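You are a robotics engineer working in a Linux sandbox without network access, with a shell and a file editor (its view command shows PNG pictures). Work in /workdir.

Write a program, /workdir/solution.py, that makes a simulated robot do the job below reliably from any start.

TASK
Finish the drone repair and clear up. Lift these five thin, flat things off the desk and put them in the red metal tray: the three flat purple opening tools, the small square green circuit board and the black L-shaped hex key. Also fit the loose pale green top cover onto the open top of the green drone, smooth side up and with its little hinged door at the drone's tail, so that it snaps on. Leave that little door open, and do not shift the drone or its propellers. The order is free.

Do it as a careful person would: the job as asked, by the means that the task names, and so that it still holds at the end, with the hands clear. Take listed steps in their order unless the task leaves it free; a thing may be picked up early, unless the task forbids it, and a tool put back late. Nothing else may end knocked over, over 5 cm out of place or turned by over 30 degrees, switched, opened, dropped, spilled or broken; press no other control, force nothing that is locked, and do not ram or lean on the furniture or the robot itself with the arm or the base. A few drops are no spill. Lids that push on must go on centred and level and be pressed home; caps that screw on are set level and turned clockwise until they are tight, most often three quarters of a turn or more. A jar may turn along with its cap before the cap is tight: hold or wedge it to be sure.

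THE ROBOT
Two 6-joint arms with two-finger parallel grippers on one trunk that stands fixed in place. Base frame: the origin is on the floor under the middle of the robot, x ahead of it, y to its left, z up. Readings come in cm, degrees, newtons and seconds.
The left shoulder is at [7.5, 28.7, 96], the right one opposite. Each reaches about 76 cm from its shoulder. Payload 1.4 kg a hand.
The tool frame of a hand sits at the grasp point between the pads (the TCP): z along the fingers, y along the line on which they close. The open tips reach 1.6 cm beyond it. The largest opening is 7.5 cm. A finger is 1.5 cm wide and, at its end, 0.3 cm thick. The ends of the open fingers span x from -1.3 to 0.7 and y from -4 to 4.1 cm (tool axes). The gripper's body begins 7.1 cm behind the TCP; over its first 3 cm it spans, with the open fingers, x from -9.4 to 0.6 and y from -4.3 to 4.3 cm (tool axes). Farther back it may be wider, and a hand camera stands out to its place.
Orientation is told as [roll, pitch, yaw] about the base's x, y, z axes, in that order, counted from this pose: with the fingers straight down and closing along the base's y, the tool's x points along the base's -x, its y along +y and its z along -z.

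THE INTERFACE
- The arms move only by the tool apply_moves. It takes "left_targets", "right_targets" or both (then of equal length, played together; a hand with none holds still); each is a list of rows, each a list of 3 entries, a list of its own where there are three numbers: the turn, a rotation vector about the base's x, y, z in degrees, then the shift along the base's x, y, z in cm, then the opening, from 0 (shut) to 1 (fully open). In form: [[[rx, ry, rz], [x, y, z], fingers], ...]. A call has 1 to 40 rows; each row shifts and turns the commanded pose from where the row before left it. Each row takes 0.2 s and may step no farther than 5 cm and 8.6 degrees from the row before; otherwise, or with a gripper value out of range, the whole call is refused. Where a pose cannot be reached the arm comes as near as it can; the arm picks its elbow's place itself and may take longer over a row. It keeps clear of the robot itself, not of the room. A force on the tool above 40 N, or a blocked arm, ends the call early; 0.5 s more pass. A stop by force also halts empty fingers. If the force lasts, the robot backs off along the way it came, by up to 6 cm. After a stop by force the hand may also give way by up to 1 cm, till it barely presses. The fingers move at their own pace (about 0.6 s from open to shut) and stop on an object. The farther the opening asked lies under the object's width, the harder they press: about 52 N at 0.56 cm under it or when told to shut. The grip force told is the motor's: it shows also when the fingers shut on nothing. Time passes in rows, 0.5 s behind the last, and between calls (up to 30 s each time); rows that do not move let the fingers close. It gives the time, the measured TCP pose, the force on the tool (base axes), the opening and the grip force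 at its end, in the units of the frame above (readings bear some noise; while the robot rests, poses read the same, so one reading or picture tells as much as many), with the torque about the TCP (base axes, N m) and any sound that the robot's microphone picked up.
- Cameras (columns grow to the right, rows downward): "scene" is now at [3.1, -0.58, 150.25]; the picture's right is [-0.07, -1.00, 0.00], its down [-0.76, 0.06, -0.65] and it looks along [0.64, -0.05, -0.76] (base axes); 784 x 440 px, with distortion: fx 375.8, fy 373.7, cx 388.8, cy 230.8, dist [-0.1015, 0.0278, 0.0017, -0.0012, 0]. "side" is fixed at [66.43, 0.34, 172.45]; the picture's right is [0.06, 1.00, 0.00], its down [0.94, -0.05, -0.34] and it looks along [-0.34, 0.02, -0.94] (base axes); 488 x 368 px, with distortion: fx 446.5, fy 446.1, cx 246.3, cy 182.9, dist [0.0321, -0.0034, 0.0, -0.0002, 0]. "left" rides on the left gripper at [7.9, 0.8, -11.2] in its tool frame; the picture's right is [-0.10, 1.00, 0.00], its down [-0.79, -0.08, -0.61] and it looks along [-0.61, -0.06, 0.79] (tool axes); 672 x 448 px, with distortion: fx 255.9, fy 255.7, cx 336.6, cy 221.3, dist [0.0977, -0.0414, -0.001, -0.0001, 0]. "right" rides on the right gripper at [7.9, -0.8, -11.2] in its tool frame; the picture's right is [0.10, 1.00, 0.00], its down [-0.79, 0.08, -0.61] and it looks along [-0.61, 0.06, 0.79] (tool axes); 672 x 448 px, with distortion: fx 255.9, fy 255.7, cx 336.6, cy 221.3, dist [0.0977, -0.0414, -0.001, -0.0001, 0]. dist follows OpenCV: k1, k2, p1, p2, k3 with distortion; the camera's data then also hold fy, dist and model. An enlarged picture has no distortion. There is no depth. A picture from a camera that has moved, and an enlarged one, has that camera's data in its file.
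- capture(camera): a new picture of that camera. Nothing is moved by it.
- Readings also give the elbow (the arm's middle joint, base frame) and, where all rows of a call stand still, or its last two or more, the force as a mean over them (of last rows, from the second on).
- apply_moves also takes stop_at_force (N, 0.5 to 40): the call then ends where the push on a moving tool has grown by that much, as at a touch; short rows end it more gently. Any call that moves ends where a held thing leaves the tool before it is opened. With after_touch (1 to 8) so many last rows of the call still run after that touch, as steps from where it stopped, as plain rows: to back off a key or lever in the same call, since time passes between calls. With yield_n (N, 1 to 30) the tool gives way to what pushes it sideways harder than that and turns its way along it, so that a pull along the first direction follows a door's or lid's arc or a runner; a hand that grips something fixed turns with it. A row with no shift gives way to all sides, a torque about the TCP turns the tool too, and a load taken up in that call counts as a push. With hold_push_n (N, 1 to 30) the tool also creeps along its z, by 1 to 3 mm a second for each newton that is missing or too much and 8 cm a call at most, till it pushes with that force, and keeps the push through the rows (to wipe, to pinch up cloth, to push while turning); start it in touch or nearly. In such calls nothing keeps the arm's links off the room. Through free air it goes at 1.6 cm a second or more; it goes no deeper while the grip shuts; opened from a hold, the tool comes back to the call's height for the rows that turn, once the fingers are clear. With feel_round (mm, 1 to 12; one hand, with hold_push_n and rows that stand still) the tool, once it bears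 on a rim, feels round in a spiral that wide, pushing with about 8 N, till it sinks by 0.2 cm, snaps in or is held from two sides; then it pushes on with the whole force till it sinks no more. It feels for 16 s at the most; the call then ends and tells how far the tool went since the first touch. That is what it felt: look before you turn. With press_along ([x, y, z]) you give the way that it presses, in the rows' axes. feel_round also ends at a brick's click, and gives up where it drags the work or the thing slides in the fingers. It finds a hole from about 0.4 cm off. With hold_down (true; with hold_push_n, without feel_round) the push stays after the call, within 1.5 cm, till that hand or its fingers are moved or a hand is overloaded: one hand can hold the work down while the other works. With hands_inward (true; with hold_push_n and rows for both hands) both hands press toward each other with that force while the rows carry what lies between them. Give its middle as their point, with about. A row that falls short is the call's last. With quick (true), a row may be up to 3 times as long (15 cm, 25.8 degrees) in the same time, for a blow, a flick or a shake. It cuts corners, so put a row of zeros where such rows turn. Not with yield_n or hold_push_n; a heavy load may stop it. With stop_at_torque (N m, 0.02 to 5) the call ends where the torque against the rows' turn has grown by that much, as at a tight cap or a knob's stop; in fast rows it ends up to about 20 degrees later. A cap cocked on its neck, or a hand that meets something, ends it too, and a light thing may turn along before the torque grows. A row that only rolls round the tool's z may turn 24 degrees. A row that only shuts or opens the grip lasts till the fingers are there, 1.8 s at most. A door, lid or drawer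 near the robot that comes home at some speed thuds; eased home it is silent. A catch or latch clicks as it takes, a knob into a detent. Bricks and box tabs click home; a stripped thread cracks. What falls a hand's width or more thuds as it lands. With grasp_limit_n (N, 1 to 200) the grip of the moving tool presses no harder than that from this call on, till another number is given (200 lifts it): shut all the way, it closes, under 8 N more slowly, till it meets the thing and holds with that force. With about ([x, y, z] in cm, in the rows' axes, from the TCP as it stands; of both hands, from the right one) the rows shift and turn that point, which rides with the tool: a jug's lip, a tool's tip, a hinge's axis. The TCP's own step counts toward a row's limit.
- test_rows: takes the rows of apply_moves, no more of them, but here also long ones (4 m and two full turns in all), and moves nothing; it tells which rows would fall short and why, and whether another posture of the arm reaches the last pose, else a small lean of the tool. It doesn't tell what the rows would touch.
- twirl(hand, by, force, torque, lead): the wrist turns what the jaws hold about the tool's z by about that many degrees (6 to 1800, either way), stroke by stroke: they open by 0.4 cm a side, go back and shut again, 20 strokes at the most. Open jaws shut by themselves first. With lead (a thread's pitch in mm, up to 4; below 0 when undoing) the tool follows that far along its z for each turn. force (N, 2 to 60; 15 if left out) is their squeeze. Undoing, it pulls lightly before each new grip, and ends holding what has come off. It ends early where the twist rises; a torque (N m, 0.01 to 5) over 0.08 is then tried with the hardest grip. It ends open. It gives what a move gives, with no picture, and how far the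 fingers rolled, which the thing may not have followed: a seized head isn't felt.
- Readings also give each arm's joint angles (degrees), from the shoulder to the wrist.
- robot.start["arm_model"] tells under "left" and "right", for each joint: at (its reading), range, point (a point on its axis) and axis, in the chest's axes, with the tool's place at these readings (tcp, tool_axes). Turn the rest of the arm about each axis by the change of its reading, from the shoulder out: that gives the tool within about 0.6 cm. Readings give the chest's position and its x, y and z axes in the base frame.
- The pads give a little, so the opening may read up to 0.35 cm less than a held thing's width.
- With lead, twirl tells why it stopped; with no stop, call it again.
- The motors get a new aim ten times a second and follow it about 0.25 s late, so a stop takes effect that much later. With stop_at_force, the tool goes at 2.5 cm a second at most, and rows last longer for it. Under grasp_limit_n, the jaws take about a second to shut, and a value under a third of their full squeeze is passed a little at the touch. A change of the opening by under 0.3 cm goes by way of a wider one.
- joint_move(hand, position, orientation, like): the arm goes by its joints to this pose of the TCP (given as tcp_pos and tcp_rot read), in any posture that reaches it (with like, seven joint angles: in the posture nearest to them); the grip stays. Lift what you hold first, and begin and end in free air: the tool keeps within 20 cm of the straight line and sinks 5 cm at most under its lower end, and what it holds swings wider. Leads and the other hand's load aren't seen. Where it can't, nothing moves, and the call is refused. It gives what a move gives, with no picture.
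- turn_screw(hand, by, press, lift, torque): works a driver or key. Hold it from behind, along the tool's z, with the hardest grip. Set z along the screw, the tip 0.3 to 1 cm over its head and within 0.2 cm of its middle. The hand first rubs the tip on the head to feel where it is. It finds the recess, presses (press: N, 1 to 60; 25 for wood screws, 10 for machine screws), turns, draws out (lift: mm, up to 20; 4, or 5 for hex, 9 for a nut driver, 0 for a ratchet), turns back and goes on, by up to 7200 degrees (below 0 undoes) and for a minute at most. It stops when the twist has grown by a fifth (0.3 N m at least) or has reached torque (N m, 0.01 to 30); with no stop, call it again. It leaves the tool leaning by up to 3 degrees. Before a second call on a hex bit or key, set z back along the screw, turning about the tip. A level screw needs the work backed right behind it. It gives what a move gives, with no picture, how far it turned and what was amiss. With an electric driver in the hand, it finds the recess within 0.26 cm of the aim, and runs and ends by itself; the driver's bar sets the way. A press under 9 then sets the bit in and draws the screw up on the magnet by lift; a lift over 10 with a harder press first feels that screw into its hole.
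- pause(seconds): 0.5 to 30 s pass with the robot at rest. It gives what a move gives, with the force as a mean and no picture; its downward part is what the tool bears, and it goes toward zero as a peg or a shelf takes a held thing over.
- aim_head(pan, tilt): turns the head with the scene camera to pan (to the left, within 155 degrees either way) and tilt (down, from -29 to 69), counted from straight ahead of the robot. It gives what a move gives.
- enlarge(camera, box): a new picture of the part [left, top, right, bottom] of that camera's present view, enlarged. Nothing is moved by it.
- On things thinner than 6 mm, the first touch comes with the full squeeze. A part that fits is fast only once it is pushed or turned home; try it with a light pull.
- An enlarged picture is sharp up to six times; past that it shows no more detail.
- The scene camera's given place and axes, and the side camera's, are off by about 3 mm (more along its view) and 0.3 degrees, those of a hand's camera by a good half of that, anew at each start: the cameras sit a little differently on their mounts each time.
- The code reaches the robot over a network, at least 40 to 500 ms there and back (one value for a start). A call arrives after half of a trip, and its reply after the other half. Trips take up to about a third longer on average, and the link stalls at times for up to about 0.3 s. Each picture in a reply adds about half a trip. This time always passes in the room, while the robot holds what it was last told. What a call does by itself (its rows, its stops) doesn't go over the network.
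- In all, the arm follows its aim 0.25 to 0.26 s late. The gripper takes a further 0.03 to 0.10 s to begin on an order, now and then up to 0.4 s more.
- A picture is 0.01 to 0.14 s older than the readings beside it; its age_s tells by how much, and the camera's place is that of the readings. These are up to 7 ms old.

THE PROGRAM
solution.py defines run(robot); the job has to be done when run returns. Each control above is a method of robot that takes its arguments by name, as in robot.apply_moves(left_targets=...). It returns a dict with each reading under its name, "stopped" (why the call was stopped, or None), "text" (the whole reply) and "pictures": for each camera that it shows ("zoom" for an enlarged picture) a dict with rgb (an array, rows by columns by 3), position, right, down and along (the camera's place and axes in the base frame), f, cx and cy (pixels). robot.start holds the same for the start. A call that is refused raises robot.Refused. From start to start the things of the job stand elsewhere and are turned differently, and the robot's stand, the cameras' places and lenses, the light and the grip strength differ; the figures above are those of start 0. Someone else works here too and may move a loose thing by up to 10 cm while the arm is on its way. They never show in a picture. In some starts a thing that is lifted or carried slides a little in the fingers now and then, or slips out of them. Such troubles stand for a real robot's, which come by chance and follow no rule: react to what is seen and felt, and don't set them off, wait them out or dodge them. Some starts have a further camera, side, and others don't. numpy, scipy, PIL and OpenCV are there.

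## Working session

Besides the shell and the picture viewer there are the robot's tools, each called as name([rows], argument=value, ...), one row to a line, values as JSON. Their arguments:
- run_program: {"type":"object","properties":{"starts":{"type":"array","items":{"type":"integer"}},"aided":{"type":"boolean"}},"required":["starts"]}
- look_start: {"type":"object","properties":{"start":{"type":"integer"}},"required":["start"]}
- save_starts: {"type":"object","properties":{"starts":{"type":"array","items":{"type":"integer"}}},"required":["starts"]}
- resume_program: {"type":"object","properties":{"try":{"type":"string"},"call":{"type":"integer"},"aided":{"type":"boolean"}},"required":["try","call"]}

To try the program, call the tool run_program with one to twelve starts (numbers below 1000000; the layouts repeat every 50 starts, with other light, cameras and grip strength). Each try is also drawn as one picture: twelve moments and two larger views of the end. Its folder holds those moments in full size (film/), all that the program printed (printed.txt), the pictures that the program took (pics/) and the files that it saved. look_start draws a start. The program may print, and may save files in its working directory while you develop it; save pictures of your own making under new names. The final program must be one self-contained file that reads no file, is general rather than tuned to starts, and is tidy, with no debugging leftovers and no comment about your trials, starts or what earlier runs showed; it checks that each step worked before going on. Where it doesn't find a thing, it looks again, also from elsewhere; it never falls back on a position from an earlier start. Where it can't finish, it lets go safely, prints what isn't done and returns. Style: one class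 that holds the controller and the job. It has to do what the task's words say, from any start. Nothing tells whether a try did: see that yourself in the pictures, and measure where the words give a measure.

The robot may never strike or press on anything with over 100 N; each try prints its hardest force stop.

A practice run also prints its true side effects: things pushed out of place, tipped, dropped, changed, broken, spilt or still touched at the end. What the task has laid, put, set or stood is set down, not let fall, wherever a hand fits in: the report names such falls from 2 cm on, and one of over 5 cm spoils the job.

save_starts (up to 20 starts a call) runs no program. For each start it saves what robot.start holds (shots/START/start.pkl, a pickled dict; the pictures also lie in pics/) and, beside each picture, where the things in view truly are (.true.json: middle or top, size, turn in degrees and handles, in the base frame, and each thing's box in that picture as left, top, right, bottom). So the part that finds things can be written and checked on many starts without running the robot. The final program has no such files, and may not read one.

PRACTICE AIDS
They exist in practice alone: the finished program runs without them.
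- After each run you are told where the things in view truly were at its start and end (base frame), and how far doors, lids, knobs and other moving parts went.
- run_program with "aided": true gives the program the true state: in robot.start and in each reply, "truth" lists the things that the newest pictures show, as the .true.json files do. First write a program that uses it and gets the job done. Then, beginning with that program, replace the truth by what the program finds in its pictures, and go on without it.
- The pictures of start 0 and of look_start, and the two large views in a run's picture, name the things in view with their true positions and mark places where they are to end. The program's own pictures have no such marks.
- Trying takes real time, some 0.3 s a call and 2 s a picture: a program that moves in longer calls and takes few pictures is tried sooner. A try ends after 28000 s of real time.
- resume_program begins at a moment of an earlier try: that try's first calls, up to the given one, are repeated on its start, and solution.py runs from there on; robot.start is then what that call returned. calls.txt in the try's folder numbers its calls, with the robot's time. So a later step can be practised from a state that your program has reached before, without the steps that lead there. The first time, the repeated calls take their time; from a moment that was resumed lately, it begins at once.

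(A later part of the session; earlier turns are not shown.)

```bash
cd /workdir; cat src/g_job.py
```

```text
# ---------------------------------------------------------------- the job

PLAY = np.array([0.23, 0.8, 0.45, 0.27, 0.26, 0.33])       # how far friction lets each joint trail
PARK = {"left": pose((20, 47, 100), DOWN), "right": pose((20, -47, 100), DOWN)}
SEAT = pose((1.02, -0.08, 3.33), euler("xyz", (-1.2, -2.4, -0.2)))     # of the cover on the drone
PRESS = 1.3                                                # how far the fingertips aim below what they rest on
RELEASE = 0.8                                              # how much the fingers open to let go
TRIES = 6


class DroneRepair:
    """Drives the two arms and does the job. A step that fails raises RuntimeError and is tried anew."""

    def __init__(self, robot):
        self.robot = robot
        self.state = robot.start
        self.models = {hand: make_arm(robot.start, hand) for hand in PARK}     # as the readings have them
        self.arms = dict(self.models)                          # as the cameras have them
        self.sightings = {hand: [] for hand in PARK}
        self.error = {hand: np.zeros(6) for hand in PARK}      # what the arms above leave unexplained
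        self.lag = {hand: np.zeros(6) for hand in PARK}        # commanded less read joint angles
        self.gain = {}                                         # of the hands' cameras
        self.opening = {hand: FULL_OPENING for hand in PARK}
        self.held = None                                       # hand, name, width, and hold: its pose in the tool frame
        self.chart = self.edge = self.clutter = self.drone = self.tray = None
        self.loose = {}                                        # poses of the things still to move
        self.homes = {}                                        # where each last lay on the desk
        self.holds = {name: [] for name in THINGS}             # how the hands have taken hold of each so far
        self.stowed = {}                                       # poses in the tray's frame
        self.snapped = False                                   # the cover was heard to snap on
        self.seated = False                                    # and was seen in its place
        self.failures = dict.fromkeys(THINGS, 0)

    def note(self, *a):
        pass

    # ------------------------------------------------------------ moving

    def ask(self, control, **arguments):
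        reply = getattr(self.robot, control)(**arguments)
        for sound in re.findall("snap|pop", str(reply.get("heard"))):
            self.snapped = sound == "snap"
        return reply

    def reading(self, hand):
        return pose(self.state[hand + "_tcp_pos"], euler("xyz", self.state[hand + "_tcp_rot"]) @ DOWN)

    def joints(self, hand):
        model = self.models[hand]
        return solve(model, self.reading(hand), np.array(self.state[hand + "_joint angles"])[model.used], -30)[0][0]

    def tool(self, hand):
        return nudged(forward(self.arms[hand], self.joints(hand))[0][0], self.error[hand])

    def width(self, hand):
        return self.state[hand + "_grip_width"]

    def send(self, hand, poses, **options):
        """Shift the commanded pose by the steps between some poses."""
        rows = []
        for before, after in zip(poses, poses[1:]):
            step = difference(after, before)
            count = max(1, int(np.ceil(max(np.linalg.norm(step[:3]) / 4.9, np.linalg.norm(step[3:]) / 8.4))))
            rows += [[(step[3:] / count).tolist(), (step[:3] / count).tolist(), self.opening[hand] / FULL_OPENING]] * count
        for first in range(0, len(rows), 40):
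            self.state = self.ask("apply_moves", **{hand + "_targets": rows[first:first + 40]}, **options)
            if self.state["stopped"]:
                self.lag[hand] = np.zeros(6)
                if "left the tool" in self.state["stopped"]:
                    self.held = None
                raise RuntimeError(f"the {hand} arm {self.state['stopped']}")

    def follow(self, hand, path, touch=False):
        """Run through rows of joint angles, leading each joint by as much as it trails."""
        start, lag = self.joints(hand), self.lag[hand]
        commands, reached = [start + lag], start
        for joints in path:
            moving = np.abs(joints - reached) > 0.06
            lag = np.where(moving, np.sign(joints - reached) * PLAY, lag)
            reached = np.where(moving, joints, reached)
            commands.append(reached + lag)
        self.send(hand, forward(self.models[hand], np.array(commands))[0])
        end = self.joints(hand)
        trailing = commands[-1] - end
        free = np.where(np.abs(end - start) > 3 * PLAY, lag, trailing.clip(-1.3 * PLAY, 1.3 * PLAY))
        self.lag[hand] = trailing if touch else free

    def route_to(self, hand, goal, pace):
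        return route(self.arms[hand], self.joints(hand), nudged(goal, -self.error[hand]), pace)

    def line(self, hand, goal, pace=2.5, touch=False):
        self.follow(hand, self.route_to(hand, goal, pace), touch)
        if np.linalg.norm(difference(goal, self.tool(hand))[:3]) > 3:
            raise RuntimeError(f"the {hand} hand has fallen short")

    def settle(self, hand, goal, tolerance=0.1):
        for _ in range(3):
            self.line(hand, goal, 1.0)
            if distance(goal, self.tool(hand)) < tolerance:
                break

    def lower(self, hand, goal, height):
        """Line up over a pose, then sink to a height above it."""
        above = raised(goal, max(self.tool(hand)[2, 3] - goal[2, 3], height))
        if np.linalg.norm(difference(above, self.tool(hand))) > 0.3:
            self.line(hand, above)
        self.settle(hand, raised(goal, height), 0.15)

    def shove(self, hand, shift):
        """Shift the command itself, for a hand that bears on something and does not follow freely."""
        command = pose(shift) @ forward(self.models[hand], self.joints(hand) + self.lag[hand])[0][0]
        self.send(hand, [pose(share * shift) for share in np.linspace(0, 1, 3 + int(1.5 * np.linalg.norm(shift)))])
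        self.lag[hand] = solve(self.models[hand], command, self.joints(hand), -30)[0][0] - self.joints(hand)

    def drag(self, hand, shift):
        """Move along the desk, keeping up the push on it. Gives how far the hand went."""
        start, done = self.tool(hand)[:3, 3], np.zeros(3)
        for _ in range(3):
            if (shift - done) @ shift > 0.4 * np.linalg.norm(shift):
                self.shove(hand, shift - done)
                done = (self.tool(hand)[:3, 3] - start) * (1, 1, 0)
        return done

    def rise(self, hand, height):
        self.line(hand, raised(self.tool(hand), height), 1.5)

    def travel(self, hand, goal):
        """Move to a pose, or as far above it as it takes to pass over all that is on the way."""
        self.park("left" if hand == "right" else "right")
        if not self.sightings[hand]:
            self.line(hand, raised(goal, DESK + 11 - goal[2, 3]), 3.5)
            self.look(hand)
        points = gripper_points(self.width(hand), max(self.width(hand), self.opening[hand]))
        if self.held:
            points = np.r_[points, apply(self.held.hold, THINGS[self.held.name].body)]
        ceiling = np.maximum(ceilings(self.relief(), [1.1])[0], DESK + 1.5)
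        tools = forward(self.arms[hand], self.route_to(hand, goal, 1.0))[0]
        places = carried([nudged(tool, self.error[hand]) for tool in tools], points)
        level = (tools[:, 2, 3] + self.error[hand][2] + (ceiling[cells_of(places)] - places[..., 2]).max(1)).max()
        for _ in range(2):
            if level > self.tool(hand)[2, 3] + 0.3:
                self.rise(hand, level - self.tool(hand)[2, 3])
        if level > self.tool(hand)[2, 3] + 0.9:
            raise RuntimeError(f"the {hand} hand does not get high enough")
        self.line(hand, raised(goal, max(0, level - goal[2, 3])), 2.5 if self.held else 3.5)

    def park(self, hand):
        if distance(PARK[hand], self.tool(hand)) > 8:
            if self.tool(hand)[2, 3] < DESK + 9:
                self.rise(hand, DESK + 9.5 - self.tool(hand)[2, 3])
            self.opening[hand] = FULL_OPENING
            self.line(hand, PARK[hand], 4)

    def grip(self, hand, opening, **options):
        self.opening[hand] = float(np.clip(opening, 0, FULL_OPENING))
        self.send(hand, [np.eye(4)] * 2, **options)

    # ------------------------------------------------------------ looking

    def picture(self, camera):
        return make_view(self.ask("capture", camera=camera)["pictures"][camera])

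    def survey(self):
        """Map the desk with the head camera."""
        for hand in PARK:
            self.park(hand)
        self.state = self.ask("aim_head", pan=0, tilt=58)
        whole, tiles = self.picture("scene"), []
        for span, middle in product(((25, 48), (46, 72)), (-41, -14, 14, 41)):
            pixels = project(whole, [(x, middle + side, DESK) for x in span for side in (-15, 15)])
            pixels = pixels.clip(0, whole.rgb.shape[1::-1])
            box = [int(value) for value in (*pixels.min(0), *pixels.max(0))]
            tiles.append(make_view(self.ask("enlarge", camera="scene", box=box)["pictures"]["zoom"]))
        self.chart = make_chart(tiles)
        self.edge, self.clutter = study_desk(self.chart)
        depths = MAP_CORNER[0] - MAP_CELL * np.arange(MAP_SHAPE[0]) - self.edge
        self.chart.hidden[(depths < -3) | (depths > 31)] = 1   # off the desk, or out of reach

    def look(self, hand):
        """Take a picture with a hand, and learn from it where the hand truly is."""
        for stride in (32, 20):
            view = self.picture(hand)
            mount = inverse(self.reading(hand)) @ view.pose
            view.pose = self.tool(hand) @ mount
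            found = locate(view, self.chart, stride)
            if found:
                view.pose, self.gain[hand] = found
                tool, joints = view.pose @ inverse(mount), self.joints(hand)
                self.sightings[hand].append((joints, tool))
                self.arms[hand] = calibrated(self.models[hand], self.sightings[hand])
                self.error[hand] = difference(tool, forward(self.arms[hand], joints)[0][0])
                break
            self.note('UNLOCATED', stride)
            self.state = self.ask("pause", seconds=1)
        if not self.sightings[hand]:
            raise RuntimeError(f"the {hand} camera does not recognise the desk")
        view.rgb *= self.gain[hand]
        return hiding(view, gripper_solids(self.tool(hand), self.width(hand)))

    def without_others(self, view, name):
        """The view with the other flat things blanked out, so that none is taken for this one."""
        places = {**self.loose, **{other: self.tray @ place for other, place in self.stowed.items()}}
        return hiding(view, [apply(raised(place, height), THINGS[other].body * 1.05)
                             for other, place in places.items() if other not in (name, "cover") for height in (0, 0.4)])

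    def spot(self, hand, name):
        """Find a loose thing afresh with the hand that hovers over it. Gives how far off it was."""
        view, expected = self.without_others(self.look(hand), name), self.loose[name]
        place, score = fit_thing(name, view, expected)
        if score < 0.7:
            other = find_thing(name, outside_tray(view, self.tray), expected[:3, 3], 17, expected[2, 3] - DESK)
            place, score = other if other[1] > max(score + 0.1, 0.7) else (place, score)
        self.note('spot', name, score, place)
        if score < 0.55:
            raise RuntimeError(f"the {name} is no longer where it was")
        self.loose[name] = place
        return np.linalg.norm(apply(place, THINGS[name].body) - apply(expected, THINGS[name].body), axis=1).max()

    def check_hold(self):
        """Look at the thing in the hand, and note how it lies in the fingers."""
        held = self.held
        view, tool = self.look(held.hand), self.tool(held.hand)
        if self.width(held.hand) < max(0.12, held.width - 0.7):
            raise RuntimeError(f"the {held.name} has slipped")
        alone = view if held.name == "cover" else self.without_others(view, held.name)
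        place, score = fit_thing(held.name, alone, tool @ held.hold)
        if score < 0.5:
            slips = [pose((along, 0, 0), euler("y", droop)) for along in (-0.8, 0, 0.8) for droop in (-10, 0, 10)]
            fits = [fit_thing(held.name, alone, tool @ slip @ held.hold) for slip in slips]
            place, score = better((place, score), *[fit for fit in fits if fit[1] > score + 0.2])
        self.note('hold', held.name, score, inverse(tool @ held.hold) @ place)
        if score > (0.4 if held.name == "cover" else 0.6):
            held.hold = inverse(tool) @ place
        elif held.name == "cover":
            raise RuntimeError("the cover is not seen in the fingers")
        return view

    def missing(self):
        return [name for name in THINGS if name not in self.stowed and not (name == "cover" and self.seated)]

    def find_on_desk(self, name, view, centres, radius):
        """The best match for a thing outside the tray; the cover may also lie on the drone."""
        view = self.without_others(outside_tray(view, self.tray), name)
        if name == "cover":
            place, score = find_cover(view, self.drone[:3, 3], 14, SEAT[2, 3]) if self.holds[name] else (None, 0)
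            fit = place, 1.3 * score                           # its edge shows less against the drone
        else:
            view, fit = hiding(view, [apply(self.drone, slab((-6, 7), (-3, 3), (1, 3.5), 2))]), (None, 0)
        for centre in centres:
            if fit[1] < 0.8:
                fit = better(fit, find_thing(name, view, centre, radius))
        return fit

    def take_stock(self):
        """Find the tray, the drone and whatever is still to be moved."""
        self.survey()
        self.tray = self.find_large("tray", find_tray, "right", 0)
        if self.holds["cover"]:                                # by now it may hide the drone's rim
            self.drone = better((self.drone, 0.55), find_drone(self.chart, (47, 15), 32))[0]
        else:
            self.drone = self.find_large("drone", find_drone, "left", 15)
        self.loose = {}
        areas = {name: [(49, 22), (49, -24)][::1 if name == "cover" else -1] for name in self.missing()}
        fits = {name: self.find_on_desk(name, self.chart, areas[name], 33) for name in areas}
        for name in sorted(fits, key=lambda name: -fits[name][1]):
            place, score = fits[name]
            if score > 0.65 and any(distance(flat_pose(*place[:2, 3], 0), flat_pose(*other[:2, 3], 0)) < 4
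                                    for other in self.loose.values()):
                place, score = self.find_on_desk(name, self.chart, areas[name], 33)
            self.note('stock', name, score, place)
            if score > (0.55 if name == "cover" else 0.65):
                self.loose[name] = place
< truncated lines 275-310 >
... as stowed."""
        view, level = inside_tray(view, self.tray), TRAY_FLOOR + self.pile().max() / 2
        place, score = (None, 0) if expected is None else fit_thing(name, view, laid_flat(expected, DESK + level))
        if score < 0.5:
            place, score = better((place, score), find_thing(name, view, self.tray[:3, 3], 9, level))
        self.note('in tray', name, score, place if expected is None else inverse(expected) @ place)
        if score > (0.5 if expected is None else 0.35) and in_tray(self.tray, place[:3, 3]):
            self.stowed[name] = inverse(self.tray) @ place
        return name in self.stowed

    def relief(self, without=None, body=True):
        """The heights of all that stands on the desk."""
        things = [relief_of(apply(raised(place, THINGS[name].height), THINGS[name].body * (1, 1, 0.4)), 0.3)
                  for name, place in self.loose.items() if name != without]
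        walls = relief_of(np.vstack(tray_walls(self.tray)), 0.2)
        return np.max([self.clutter, drone_relief(self.drone, body), walls, *things], 0)

    def pile(self):
        """The heights of what lies in the tray."""
        pile = np.zeros_like(self.clutter)
        for name, place in self.stowed.items():
            body = apply(self.tray @ place, THINGS[name].body)
            body[:, 2] = DESK + pile[cells_of(body)].max() + THINGS[name].height
            pile = np.maximum(pile, relief_of(body, 0.4))
        return pile

    # ------------------------------------------------------------ picking up

    def pinches(self, hand, name, place):
        levels = ceilings(self.relief(name, body=on_desk(place)))
        return pinch_options(name, place, self.arms[hand], levels, self.edge, self.holds[name])

    def plan_for_tray(self, hand, name, place):
        """The pinch that also lets the thing be laid in the tray most easily."""
        options, costs, best = self.pinches(hand, name, place), {}, None
        if not options:
            return None
        levels, pile, berths = ceilings(self.relief(name)), self.pile(), berths_in(self.tray, self.arms[hand])
        for option in options[:40]:
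            if best and option.cost + 0.9 > best.total:
                break
            if option.width not in costs:
                costs[option.width] = tightness(room(levels, berths, gripper_points(option.width, option.width + RELEASE)))
            usable = np.isfinite(costs[option.width])
            cost, option.end = best_berth(name, option.hold, berths[usable],
                                          costs[option.width][usable], self.tray, levels, pile)
            option.total = option.cost + cost
            if option.total < (best.total if best else np.inf):
                best = option
        return best

    def plan_for_drone(self, hand, name, place):
        """The pinch that also lets the cover be set on the drone most easily."""
        options = self.pinches(hand, name, place)
        if not options or not on_desk(place):
            return options[0] if options else None
        if room(ceilings(self.relief(name)), [place], THINGS[name].body)[0] < 0.4:
            return None
        levels, width = ceilings(self.relief(name, body=False)), options[0].width
        ends = np.array([self.drone @ SEAT @ inverse(option.hold) for option in options])
        costs = 2 * tightness(room(levels, ends, gripper_points(width, width + RELEASE))) + [option.cost for option in options]
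        costs[~within_reach(self.arms[hand], ends)] = np.inf
        return changed(options[costs.argmin()], end=ends[costs.argmin()], total=costs.min()) if costs.min() < np.inf else None

    def plan(self, name):
        """How to pinch a thing or, where it is hemmed in, how to slide it; with the nearer hand if that can."""
        place, planner = self.loose[name], self.plan_for_drone if name == "cover" else self.plan_for_tray
        for hand in ("left", "right") if name == "cover" or place[1, 3] > 20 else ("right", "left"):
            plan = planner(hand, name, place)
            if not plan and on_desk(place):
                slides = list(slide_options(name, place, self.arms[hand], self.relief(name), self.edge, self.holds[name]))
                freeing = (slide for slide in slides if planner(hand, name, pose(slide.shift) @ place))
                plan = next(chain(freeing, slides), None)
            if plan:
                self.note('plan', name, hand, plan)
                return changed(plan, hand=hand, place=place)
        raise RuntimeError(f"there is no way to get at the {name}")

    def aim(self, name, plan):
        """The plan's tool pose, moved in the desk's plane to where the thing is now seen."""
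        moved = self.loose[name] @ inverse(plan.place)
        goal = apply(moved, plan.tool[:3, 3] - (0, 0, TIP))
        return pose((*goal[:2], plan.tool[2, 3]), euler("z", yaw_of(moved)) @ plan.tool[:3, :3])

    def fetch(self, name):
        """Pick a thing up, first drawing it into the open if need be. Gives the plan that was used."""
        for _ in range(8):
            plan = self.plan(name)
            hand = plan.hand
            self.opening[hand] = FULL_OPENING
            self.travel(hand, raised(plan.tool, HOVER))
            if self.spot(hand, name) > 0.8:
                continue
            self.grip(hand, plan.opening)
            self.lower(hand, self.aim(name, plan), 2.0)
            if self.spot(hand, name) > 0.8:
                self.rise(hand, HOVER - 2.0)
                continue
            goal = self.aim(name, plan)
            self.holds[name].append(plan.hold)
            self.settle(hand, raised(goal, 1.0))
            self.line(hand, raised(goal, -PRESS if on_desk(self.loose[name]) else 0.1), 0.5, touch=True)
            if plan.shift is None:
                self.pinch(name, plan)
                return plan
            self.loose[name] = pose(self.drag(hand, plan.shift)) @ self.loose[name]
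            self.rise(hand, HOVER)
            self.grip(hand, FULL_OPENING)
            self.spot(hand, name)
        raise RuntimeError(f"the {name} could not be brought within the fingers")

    def pinch(self, name, plan):
        hand = plan.hand
        self.note('touch', name, self.tool(hand))
        self.grip(hand, 0, grasp_limit_n=25)
        self.note('shut', name, self.width(hand), self.tool(hand))
        if not max(0.12, plan.width - 0.7) < self.width(hand) < plan.width + 0.6:
            self.grip(hand, plan.opening)
            raise RuntimeError(f"the fingers missed the {name}")
        hold = plan.hold.copy()                                # the fingers centre and align what they close on
        hold[[0, 2], 3] = (inverse(self.tool(hand)) @ self.aim(name, plan) @ hold)[[0, 2], 3]
        place = self.loose.pop(name)
        if on_desk(place):
            self.homes[name] = place
        self.held = SimpleNamespace(hand=hand, name=name, width=plan.width, hold=hold)
        self.check_hold()
        if place[0, 3] < self.edge + 4:                        # away from the desk's edge before it goes up
            self.travel(hand, pose((3, 0, 1.8)) @ self.tool(hand))
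        self.rise(hand, max(0.5, plan.tool[2, 3] + HOVER - self.tool(hand)[2, 3]))
        self.check_hold()

    def release(self):
        hand, self.held = self.held.hand, None
        self.grip(hand, self.width(hand) + RELEASE)
        self.rise(hand, HOVER)
        self.grip(hand, FULL_OPENING)

    def put_back(self):
        """Lay the thing in the hand where it last lay on the desk."""
        hand, name = self.held.hand, self.held.name
        if self.width(hand) > 0.12 and name in self.homes and not (name == "cover" and self.snapped):
            goal = self.homes[name] @ inverse(self.held.hold)
            self.travel(hand, raised(goal, 2))
            self.look(hand)
            self.lower(hand, goal, 0.2)
            self.loose[name] = self.homes[name]
        self.release()

    # ------------------------------------------------------------ the tray

    def stow(self, name):
        plan = self.fetch(name)
        hand = plan.hand
        self.travel(hand, raised(plan.end, HOVER - 0.4))
        self.check_tray()
        berths = berths_in(self.tray, self.arms[hand], heading_of(plan.end, 90) - 90 + np.array([-8, 0, 8]), 0.6)
        levels = ceilings(self.relief())
        costs = tightness(room(levels, berths, gripper_points(plan.width, plan.width + RELEASE)))
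        cost, goal = best_berth(name, self.held.hold, berths, costs, self.tray, levels, self.pile())
        self.note('berth', cost, goal)
        if cost == np.inf:
            raise RuntimeError(f"the {name} does not fit into the tray as it is held")
        self.lower(hand, goal, 2.0)
        self.check_tray()
        self.lower(hand, goal, 0.2)
        place = self.tool(hand) @ self.held.hold
        self.release()
        if not self.seen_in_tray(name, self.look(hand), place):
            raise RuntimeError(f"the {name} is not seen in the tray")

    def check_tray(self):
        tray, score = fit_tray(self.check_hold(), self.tray)
        self.note('tray', score, inverse(self.tray) @ tray)
        if score < 0.4:
            raise RuntimeError("the tray is no longer where it was")
        self.tray = tray

    # ------------------------------------------------------------ the cover

    def fit_cover(self):
        if not on_desk(self.loose["cover"]):
            if self.press_cover("left"):
                return
            self.fetch("cover")
            self.put_back()
        self.inspect_drone("left")
        hand, seat = self.fetch("cover").hand, self.drone @ SEAT
        self.travel(hand, raised(seat @ inverse(self.held.hold), 3))
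        for height in (1.3, 0.7):
            view = self.check_hold()
            shown = arms_shown(hiding(view, [apply(self.tool(hand) @ self.held.hold, THINGS["cover"].body)]), self.drone)
            self.note('arms', shown)
            if shown < 0.4:
                raise RuntimeError("the drone is no longer where it was")
            self.lower(hand, seat @ inverse(self.held.hold), height)
        self.line(hand, raised(seat @ inverse(self.held.hold), 0.3), 0.4, touch=True)
        if self.tool(hand)[2, 2] < -0.95:                      # slanting fingers would shove the drone along
            self.push_home(hand, 0.8)
        self.release()
        if not self.press_cover(hand):
            raise RuntimeError("the cover has not snapped on")

    def inspect_drone(self, hand):
        self.opening[hand] = FULL_OPENING
        self.travel(hand, over(self.arms[hand], self.drone[:3, 3] + (0, 0, 9)))
        drone, score = fit_drone([self.look(hand)], self.drone, NEARLY_LEVEL)
        self.note('drone', score, drone)
        if score < 0.5:
            raise RuntimeError("the drone is no longer where it was")
        self.drone = drone

    def push_home(self, hand, depth, shift=None):
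        """Push down little by little until the cover snaps, by so much at the most; and rub it along, if told to."""
        start = self.tool(hand)[:3, 3]
        for _ in range(round(depth / 0.2)):
            rest = np.zeros(3) if shift is None else (start + shift - self.tool(hand)[:3, 3]) * (1, 1, 0)
            if not self.snapped:
                self.shove(hand, np.clip(0.7 * rest, -0.25, 0.25) - (0, 0, 0.2))
                self.note('down', self.snapped, (self.tool(hand)[:3, 3] - start) @ self.drone[:3, :3])

    def press_cover(self, hand):
        """Whether the cover is fast in its seat; if it only lies there, it is first pressed home from above."""
        seat, middle = self.drone @ SEAT, (-0.3, 0, 1.2)
        self.travel(hand, over(self.arms[hand], apply(raised(seat, HOVER - 1), middle)))
        for _ in range(3):
            place = self.cover_on_drone(hand)
            shift = (apply(seat, middle) - apply(place, middle)) * (1, 1, 0)
            if self.snapped or np.linalg.norm(shift) > 1.5:
                break
            self.grip(hand, 1.5)
            self.lower(hand, over(self.arms[hand], apply(seat, middle) - shift), 0.5)
            self.push_home(hand, 0.8)
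            self.push_home(hand, 1.6, shift)
            self.rise(hand, HOVER - 1)
            self.grip(hand, FULL_OPENING)
        self.seated = self.snapped and distance(seat, self.cover_on_drone(hand)) < 1.2
        return self.seated

    def cover_on_drone(self, hand):
        """Where the cover is seen to lie on the drone."""
        view, seat = self.look(hand), self.drone @ SEAT
        place, score = better(*[fit_cover([view], seat @ pose(shift), NEARLY_LEVEL)
                                for shift in ((0, 0, 0), (0.5, 0, 0), (-0.5, 0, 0), (0, 0.5, 0), (0, -0.5, 0))])
        self.note('seated', score, self.snapped, inverse(seat) @ place)
        if score < 0.35:
            raise RuntimeError("the cover is not seen on the drone")
        return place

    # ------------------------------------------------------------ the whole job

    def next_thing(self):
        """Things that lie in the open come first, so that they make room for the others."""
        def difficulty(name):
            if name not in self.loose:
                return self.failures[name], 3
            return self.failures[name], 2 if name == "cover" else int(not self.pinches("right", name, self.loose[name]))

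        return min((name for name in self.missing() if self.failures[name] < TRIES), key=difficulty, default=None)

    def work(self):
        """Deal with one thing after another."""
        while name := self.next_thing():
            self.failures[name] += 1
            if name not in self.loose:
                self.failures[name] += 2
                self.search(name)
            if name == "cover":
                self.fit_cover()
            elif name in self.loose:
                self.stow(name)
            self.loose.pop(name, None)

    def clear_hands(self):
        """Let go safely of whatever is held, and take both hands out of the way."""
        for _ in range(3):
            try:
                if self.held:
                    self.put_back()
                for hand in PARK:
                    self.park(hand)
                return
            except (RuntimeError, self.robot.Refused) as setback:
                print("Setback:", setback)

    def run(self):
        for _ in range(3 * TRIES):
            try:
                self.take_stock()
                self.work()
                break
            except (RuntimeError, self.robot.Refused) as setback:
                print("Setback:", setback)
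                self.note('SETBACK', setback)
            finally:
                self.clear_hands()
        for name in self.missing():
            print(f"Not done: the {name} is not", "on the drone." if name == "cover" else "in the tray.")
        if not self.missing():
            print("Done: the five things are in the tray and the cover is on the drone.")


def run(robot):
    DroneRepair(robot).run()
```

```bash
cd /workdir; sed -n 270,315p src/g_job.py; cat xdbg.py; cat x14.py; cat sm.py
```

```text
                                    for other in self.loose.values()):
                place, score = self.find_on_desk(name, self.chart, areas[name], 33)
            self.note('stock', name, score, place)
            if score > (0.55 if name == "cover" else 0.65):
                self.loose[name] = place

    def find_large(self, name, finder, hand, middle):
        """Find the tray or the drone on the map or, failing that, with a hand high above the desk."""
        place, score = finder(self.chart, (47, middle), 32)
        for point in (place[:3, 3], (42, middle, DESK), (52, middle, DESK)):
            if score < 0.55:
                self.line(hand, over(self.arms[hand], np.add(point, (0, 0, 14))), 3.5)
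                place, score = finder(self.look(hand), point, 20)
        self.note('stock', name, score, place)
        if score < 0.55:
            raise RuntimeError(f"the {name} is not in sight")
        self.park(hand)
        return place

    def search(self, name):
        """Look with the hands for a thing that the head does not see: in the tray, then along the desk."""
        points = [self.tray[:3, 3]] + [np.array([47, y, DESK]) for y in (-20, 20, -38, 38)]
        for point, turn in product(points, (0, -70, 70)):
            hand = "right" if point[1] < 10 else "left"
            goal = nudged(over(self.arms[hand], point + (0, 0, 7)), np.r_[np.zeros(5), turn])
            if not solve(self.arms[hand], goal)[1][0]:
                continue
            self.opening[hand] = FULL_OPENING
            self.travel(hand, goal)
            view = self.look(hand)
            place, score = self.find_on_desk(name, view, [point], 18)
            self.note('search', name, score, place)
            if score > 0.6:
                self.loose[name] = place
                return
            if name != "cover" and self.seen_in_tray(name, view):
                return
        raise RuntimeError(f"the {name} is nowhere to be seen")

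    def seen_in_tray(self, name, view, expected=None):
        """Whether the view shows a thing in the tray; if so, it counts as stowed."""
        view, level = inside_tray(view, self.tray), TRAY_FLOOR + self.pile().max() / 2
        place, score = (None, 0) if expected is None else fit_thing(name, view, laid_flat(expected, DESK + level))
        if score < 0.5:
            place, score = better((place, score), find_thing(name, view, self.tray[:3, 3], 9, level))
        self.note('in tray', name, score, place if expected is None else inverse(expected) @ place)


import pickle, time
np.set_printoptions(precision=2,suppress=True,linewidth=170)
def pp(T): return ' '.join('%.2f'%x for x in T[:3,3])+' | '+' '.join('%.1f'%x for x in Rotation.from_matrix(T[:3,:3]).as_euler('xyz',degrees=True))
def tp(T):
    a=Rotation.from_matrix(T[:3,:3]@DOWN).as_euler('ZYX',degrees=True); return ' '.join('%.2f'%x for x in apply(T,(0,0,TIP)))+' h%.0f t%.0f s%.0f'%(a[0],-a[1],a[2])
def fmt(x):
    if isinstance(x,np.ndarray) and x.shape==(4,4): return '['+pp(x)+']'
    if isinstance(x,SimpleNamespace):
        if x.shift is not None: return 'SLIDE '+tp(x.tool)+' by '+str(x.shift)
        if not hasattr(x,'end'): return tp(x.tool)
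        return '%s op%.1f cost %.1f/%.1f -> %s'%(tp(x.tool),x.opening,x.cost,x.total,tp(x.end))
    if isinstance(x,(float,np.floating)): return '%.2f'%x
    return str(x)
class X(DroneRepair):
    n=0
    def save(s,name,v):
        w=SimpleNamespace(**{k:x for k,x in vars(v).items() if k!='grain'}); w.rgb=v.rgb.clip(0,255).astype(np.uint8); pickle.dump(w,open(name+'.v','wb'))
    def note(s,*a):
        with open('log.txt','a') as f: print('%4.0f L%02d'%(s.state['t'],s.n),*[fmt(x) for x in a],file=f)
    def survey(s):
        super().survey(); s.save('chart%02d'%s.n,s.chart)
    def look(s,h):
        before=s.tool(h); s.n+=1
        v=super().look(h); v.tool=s.tool(h); v.joints=s.joints(h); v.before=before; v.held=s.held and dict(vars(s.held)); v.tray=s.tray; v.drone=s.drone; v.loose=dict(s.loose); v.width=s.width(h); v.hand=h
        s.save('l%02d'%s.n,v); return v
    def send(s,h,*a,**k):
        try: super().send(h,*a,**k)
        finally:
            if s.state.get('heard') or s.state['stopped']: s.note('EVENT',s.state.get('heard'),s.state['stopped'],tp(s.tool(h)))
def run(robot):
    t=time.process_time(); s=X(robot); s.run(); print('snapped',s.snapped,'t',s.state['t'],'cpu %.0f'%(time.process_time()-t))
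def _drag(s,h,shift):
    a=s.tool(h); d=DroneRepair.drag(s,h,shift); s.note('drag',shift,d,tp(a),'->',tp(s.tool(h)),'lag',s.lag[h]); return d
X.drag=_drag

ROLL=-4
class Y(X):
    def tr(s,msg,cam='left'):
        T={t['name']:t for t in s.robot.capture(camera=cam)['truth']}
        if 'camera drone' in T: s.D=T['camera drone']
        R=euler('z',s.D['yaw']+90); o=[]
        for n,ref in(('drone top cover',(0.85,0.37,79.0)),('battery door',(-6.17,0.05,79.5))):
            if n in T: o.append(np.round((np.array(T[n]['centre'])-(*s.D['centre'][:2],0))@R-ref,2))
        print(msg,s.snapped,*o,T.get('drone top cover',{}).get('tilt'),s.D['centre'][:2])
    def fit_cover(s):
        s.inspect_drone("left")
        hand, seat = s.fetch("cover").hand, s.drone @ SEAT @ pose(turn=euler('x',ROLL))
        s.travel(hand, raised(seat @ inverse(s.held.hold), 3))
        for height in (1.3, 0.7):
            s.check_hold(); s.lower(hand, seat @ inverse(s.held.hold), height)
        goal=seat @ inverse(s.held.hold)
        e=lambda: np.round(difference(s.tool(hand),goal)[:3]@s.drone[:3,:3],2)
        s.tr('0.7 %s'%e())
        s.line(hand, raised(goal, 0.3), 0.4, touch=True)
        for i in range(5):
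            if not s.snapped: s.push_home(hand,0.2,(goal-s.tool(hand))[:3,3])
        s.tr('pushed %s'%e())
        s.release(); s.tr('released')
        s.press_cover(hand); s.tr('end')
def run(robot):
    s=Y(robot); s.take_stock()
    try: s.fit_cover()
    except RuntimeError as e: print('Setback',e)
    s.clear_hands()
import sys,glob,re
# summary of the logs of a run: only what is unusual
for d in sorted(glob.glob('runs/'+sys.argv[1]+'*'),key=lambda d:int(d.split('start')[1])):
    print('==',d); 
    try: L=open(d+'/log.txt').read().splitlines()
    except: continue
    for l in L:
        w=l.split(); k=w[2]; m=re.search(r' (-?\d\.\d\d)( \[| True| False|$)',l); sc=float(m.group(1)) if m else 1
        show= k in('SETBACK','UNLOCATED','search') or k=='EVENT' and 'snap' not in l or 'SLIDE' in l or k in('spot','stock','drone','tray','arms','seated') and sc<0.62 or k in('hold','in') and sc<0.42
        if len(sys.argv)>2 and re.search(sys.argv[2],l): show=True
        if show: print(re.sub(r'; the commanded.*one','',l)[:140])
```

```bash
cd /workdir; cat src/a_head.py src/b_cam.py
```

```text
"""Fit the top cover on the drone and clear five flat things from the desk into the red tray.

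The head camera maps the desk. The hands find their true pose on that map by the
grain of the wood, which makes up for the error in the joints' readings.
Lengths are in cm, angles in degrees, and poses are 4 x 4 matrices.
"""
import re
from itertools import chain, product
from types import SimpleNamespace

import cv2
import numpy as np
from scipy.ndimage import gaussian_filter1d
from scipy.optimize import least_squares, minimize
from scipy.spatial.transform import Rotation

DESK = 75.0                                   # height of the desk
MAP_CORNER = np.array([74.0, 58.0])           # far left corner of the map
MAP_SHAPE = (1000, 2320)
MAP_CELL = 0.05
WOOD = np.array([140.0, 115.0, 85.0])         # the colour that the desk is balanced to
DOWN = np.diag([-1.0, 1.0, -1.0])             # tool axes with the fingers straight down


def changed(record, **fields):
    return SimpleNamespace(**{**vars(record), **fields})


# ---------------------------------------------------------------- poses

def pose(position=(0, 0, 0), turn=np.eye(3)):
    matrix = np.eye(4)
    matrix[:3, :3], matrix[:3, 3] = turn, position
    return matrix


def euler(axes, angles):
    return Rotation.from_euler(axes, angles, degrees=True).as_matrix()


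def flat_pose(x, y, yaw, z=DESK):
    return pose((x, y, z), euler("z", yaw))


def apply(matrix, points):
    return np.asarray(points, float) @ matrix[:3, :3].T + matrix[:3, 3]


def inverse(matrix):
    return pose(-matrix[:3, :3].T @ matrix[:3, 3], matrix[:3, :3].T)


def turn_vector(turn):
    return Rotation.from_matrix(turn).as_rotvec(degrees=True)


def yaw_of(matrix):
    return np.degrees(np.arctan2(matrix[1, 0], matrix[0, 0]))


def wrap(angle, period=360):
    return (angle + period / 2) % period - period / 2


def nudged(matrix, step):
    """The pose shifted by step[:3] and turned by step[3:] about its own origin."""
    turn = Rotation.from_rotvec(step[3:], degrees=True).as_matrix()
    return pose(matrix[:3, 3] + step[:3], turn @ matrix[:3, :3])


def raised(matrix, height):
    return pose((0, 0, height)) @ matrix


def difference(goal, now):
    """The step that nudged() needs to get from now to goal."""
    return np.r_[goal[:3, 3] - now[:3, 3], turn_vector(goal[:3, :3] @ now[:3, :3].T)]


def distance(goal, now):
    """How far apart two poses are, ten degrees counting as a cm."""
    return np.linalg.norm(difference(goal, now) * [1, 1, 1, 0.1, 0.1, 0.1])


# ---------------------------------------------------------------- cameras

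def make_view(picture):
    axes = Rotation.from_matrix(np.array([picture["right"], picture["down"], picture["along"]]).T)
    lens = np.array([[picture["f"], 0, picture["cx"]],
                     [0, picture.get("fy", picture["f"]), picture["cy"]], [0, 0, 1.0]])
    return SimpleNamespace(rgb=np.asarray(picture["rgb"], np.float32), lens=lens, hidden=None, on_red=False,
                           pose=pose(picture["position"], axes.as_matrix()),
                           dist=np.array(picture.get("dist", np.zeros(5)), float))


def project(view, points):
    local = apply(inverse(view.pose), points)
    depth = np.maximum(local[..., 2], 1e-3)
    x, y = local[..., 0] / depth, local[..., 1] / depth
    k1, k2, p1, p2 = view.dist[:4]
    r2 = np.minimum(x * x + y * y, 2.6)
    radial = 1 + k1 * r2 + k2 * r2 * r2
    x, y = (x * radial + 2 * p1 * x * y + p2 * (r2 + 2 * x * x),
            y * radial + p1 * (r2 + 2 * y * y) + 2 * p2 * x * y)
    return np.stack([view.lens[0, 0] * x + view.lens[0, 2], view.lens[1, 1] * y + view.lens[1, 2]], -1)


def sight_lines(view, pixels):
    flat = cv2.undistortPoints(np.asarray(pixels, float).reshape(-1, 1, 2), view.lens, view.dist)
    return np.c_[flat.reshape(-1, 2), np.ones(len(flat))]


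def on_plane(camera, lines, height=DESK):
    rays = lines @ camera[:3, :3].T
    return camera[:3, 3] + rays * ((height - camera[2, 3]) / rays[:, 2])[:, None]


def to_world(view, pixels, height=DESK):
    return on_plane(view.pose, sight_lines(view, pixels), height)


def top_view(views, corner, shape, cell, height=DESK):
    """Views from one place, redrawn as one that looks straight down; far is up and left is left."""
    eye = views[0].pose[:3, 3]
    focal = (eye[2] - height) / cell
    lens = np.array([[focal, 0, (corner[1] - eye[1]) / cell], [0, focal, (corner[0] - eye[0]) / cell], [0, 0, 1]])
    rows, columns = np.meshgrid(np.arange(1.5, shape[0], 4), np.arange(1.5, shape[1], 4), indexing="ij")
    grid = np.stack([corner[0] - cell * rows, corner[1] - cell * columns, np.full_like(rows, height)], -1)
    total, weights = np.zeros((*shape, 3), np.float32), np.zeros(shape, np.float32)
    for view in views:
        source = cv2.resize(project(view, grid).astype(np.float32), shape[::-1])
        u, v = source[..., 0], source[..., 1]
        high, wide = view.rgb.shape[:2]
        weight = np.clip(np.minimum(np.minimum(u, wide - 2 - u), np.minimum(v, high - 2 - v)) - 1, 0, 40) ** 2
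        if view.hidden is not None:
            weight *= cv2.remap(view.hidden, source, None, cv2.INTER_NEAREST) == 0
        total += cv2.remap(view.rgb, source, None, cv2.INTER_CUBIC) * weight[..., None]
        weights += weight
    rgb = np.maximum(total / np.maximum(weights, 1e-6)[..., None], 0)
    return SimpleNamespace(rgb=rgb, seen=weights > 0, lens=lens, dist=np.zeros(5), cell=cell, hidden=None,
                           on_red=False, pose=pose(eye, [[0, -1, 0], [-1, 0, 0], [0, 0, -1]]))


def patch(views, centre, radius, cell, height=DESK):
    size = 4 * round(radius / cell / 2)
    return top_view(views, np.asarray(centre[:2]) + size * cell / 2, (size, size), cell, height)


def sample(image, pixels):
    pixels = np.asarray(pixels, np.float32)
    values = cv2.remap(image, pixels.reshape(len(pixels), -1, 2), None, cv2.INTER_LINEAR, borderValue=np.nan)
    return values.reshape(pixels.shape[:-1] + image.shape[2:])


def hiding(view, solids):
    """A copy of the view in which convex solids, given by points, are blanked out."""
    hidden = np.zeros(view.rgb.shape[:2], np.uint8) if view.hidden is None else view.hidden.copy()
    for solid in solids:
        pixels = project(view, solid).clip(-9000, 9000).round().astype(np.int32)
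        cv2.fillConvexPoly(hidden, cv2.convexHull(pixels), 1)
    return changed(view, hidden=hidden)


def grain(rgb):
    grey = np.log(cv2.cvtColor(rgb, cv2.COLOR_RGB2GRAY) + 8)
    return np.clip(cv2.GaussianBlur(grey, (0, 0), 1.0) - cv2.GaussianBlur(grey, (0, 0), 4), -0.1, 0.1)


def match_grain(view, chart, search, stride, half=24):
    """Pairs of pixels in the view and places on the desk that show the same grain."""
    ahead = to_world(view, [[view.lens[0, 2], view.lens[1, 2] * 0.7]])[0]
    top = patch([view], ahead, 18, MAP_CELL)
    texture = grain(top.rgb)
    offset = np.round(project(chart, to_world(top, [[0, 0]]))[0]).astype(int)
    here, there = [], []
    for row in range(half + 4, len(texture) - half - 4, stride):
        for column in range(half + 4, len(texture) - half - 4, stride):
            box = np.s_[row - half:row + half, column - half:column + half]
            u, v = offset + (column, row) - half - search
            reach = 2 * (half + search)
            window = chart.grain[max(v, 0):max(v + reach, 0), max(u, 0):max(u + reach, 0)]
            if not top.seen[box].all() or min(window.shape) < 2 * half + 4:
                continue
            score = cv2.matchTemplate(window, texture[box], cv2.TM_CCOEFF_NORMED)
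            _, best, _, (i, j) = cv2.minMaxLoc(score)
            if best > 0.3 and 0 < j < score.shape[0] - 1 and 0 < i < score.shape[1] - 1:
                sides = np.array([[score[j, i - 1], score[j - 1, i]], [score[j, i + 1], score[j + 1, i]]])
                fine = 0.5 * (sides[0] - sides[1]) / (sides.sum(0) - 2 * best - 1e-9)
                u, v = max(u, 0) + i + half, max(v, 0) + j + half
                if chart.bare[v, u]:
                    there.append(fine + (u, v))
                    here.append((column, row))
    if len(here) < 8:
        return np.zeros((0, 2)), np.zeros((0, 3))
    return project(view, to_world(top, here)), to_world(chart, there)


def locate(view, chart, stride, searches=((60, 0.15), (6, 0.05))):
    """The view's true pose and the gain that matches its colours to the map, or None."""
    guess, view = view.pose, changed(view)
    for search, tolerance in searches:
        pixels, places = match_grain(view, chart, search, stride)
        good = np.zeros(0, bool)
        if len(pixels):
            lines = sight_lines(view, pixels)
            good = cv2.findHomography(lines[:, :2], places[:, :2], cv2.RANSAC, tolerance, maxIters=5000)[1].ravel() > 0
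        if good.sum() < 14:
            return None
        start = view.pose
        fit = least_squares(lambda step: (on_plane(nudged(start, step), lines[good]) - places[good])[:, :2].ravel(),
                            np.zeros(6), loss="soft_l1", f_scale=0.02)
        view.pose = nudged(start, fit.x)
    if fit.fun.std() > 0.04 or np.linalg.norm(difference(view.pose, guess)[3:]) > 10:
        return None
    ratio = sample(chart.rgb, project(chart, places[good])) / (sample(view.rgb, pixels[good]) + 1)
    return view.pose, np.nanmedian(ratio, axis=0).astype(np.float32)


def make_chart(views):
    chart = top_view(views, MAP_CORNER, MAP_SHAPE, MAP_CELL)
    chart.rgb *= (WOOD / np.median(chart.rgb[340:660:4, ::4].reshape(-1, 3), axis=0)).astype(np.float32)
    chart.grain = grain(chart.rgb)
    chart.bare = cv2.blur(np.float32(colours(chart.rgb)["wood"]), (48, 48)) > 0.5
    chart.hidden = cv2.dilate(np.uint8(~chart.seen), np.ones((5, 5)))
    return chart
```

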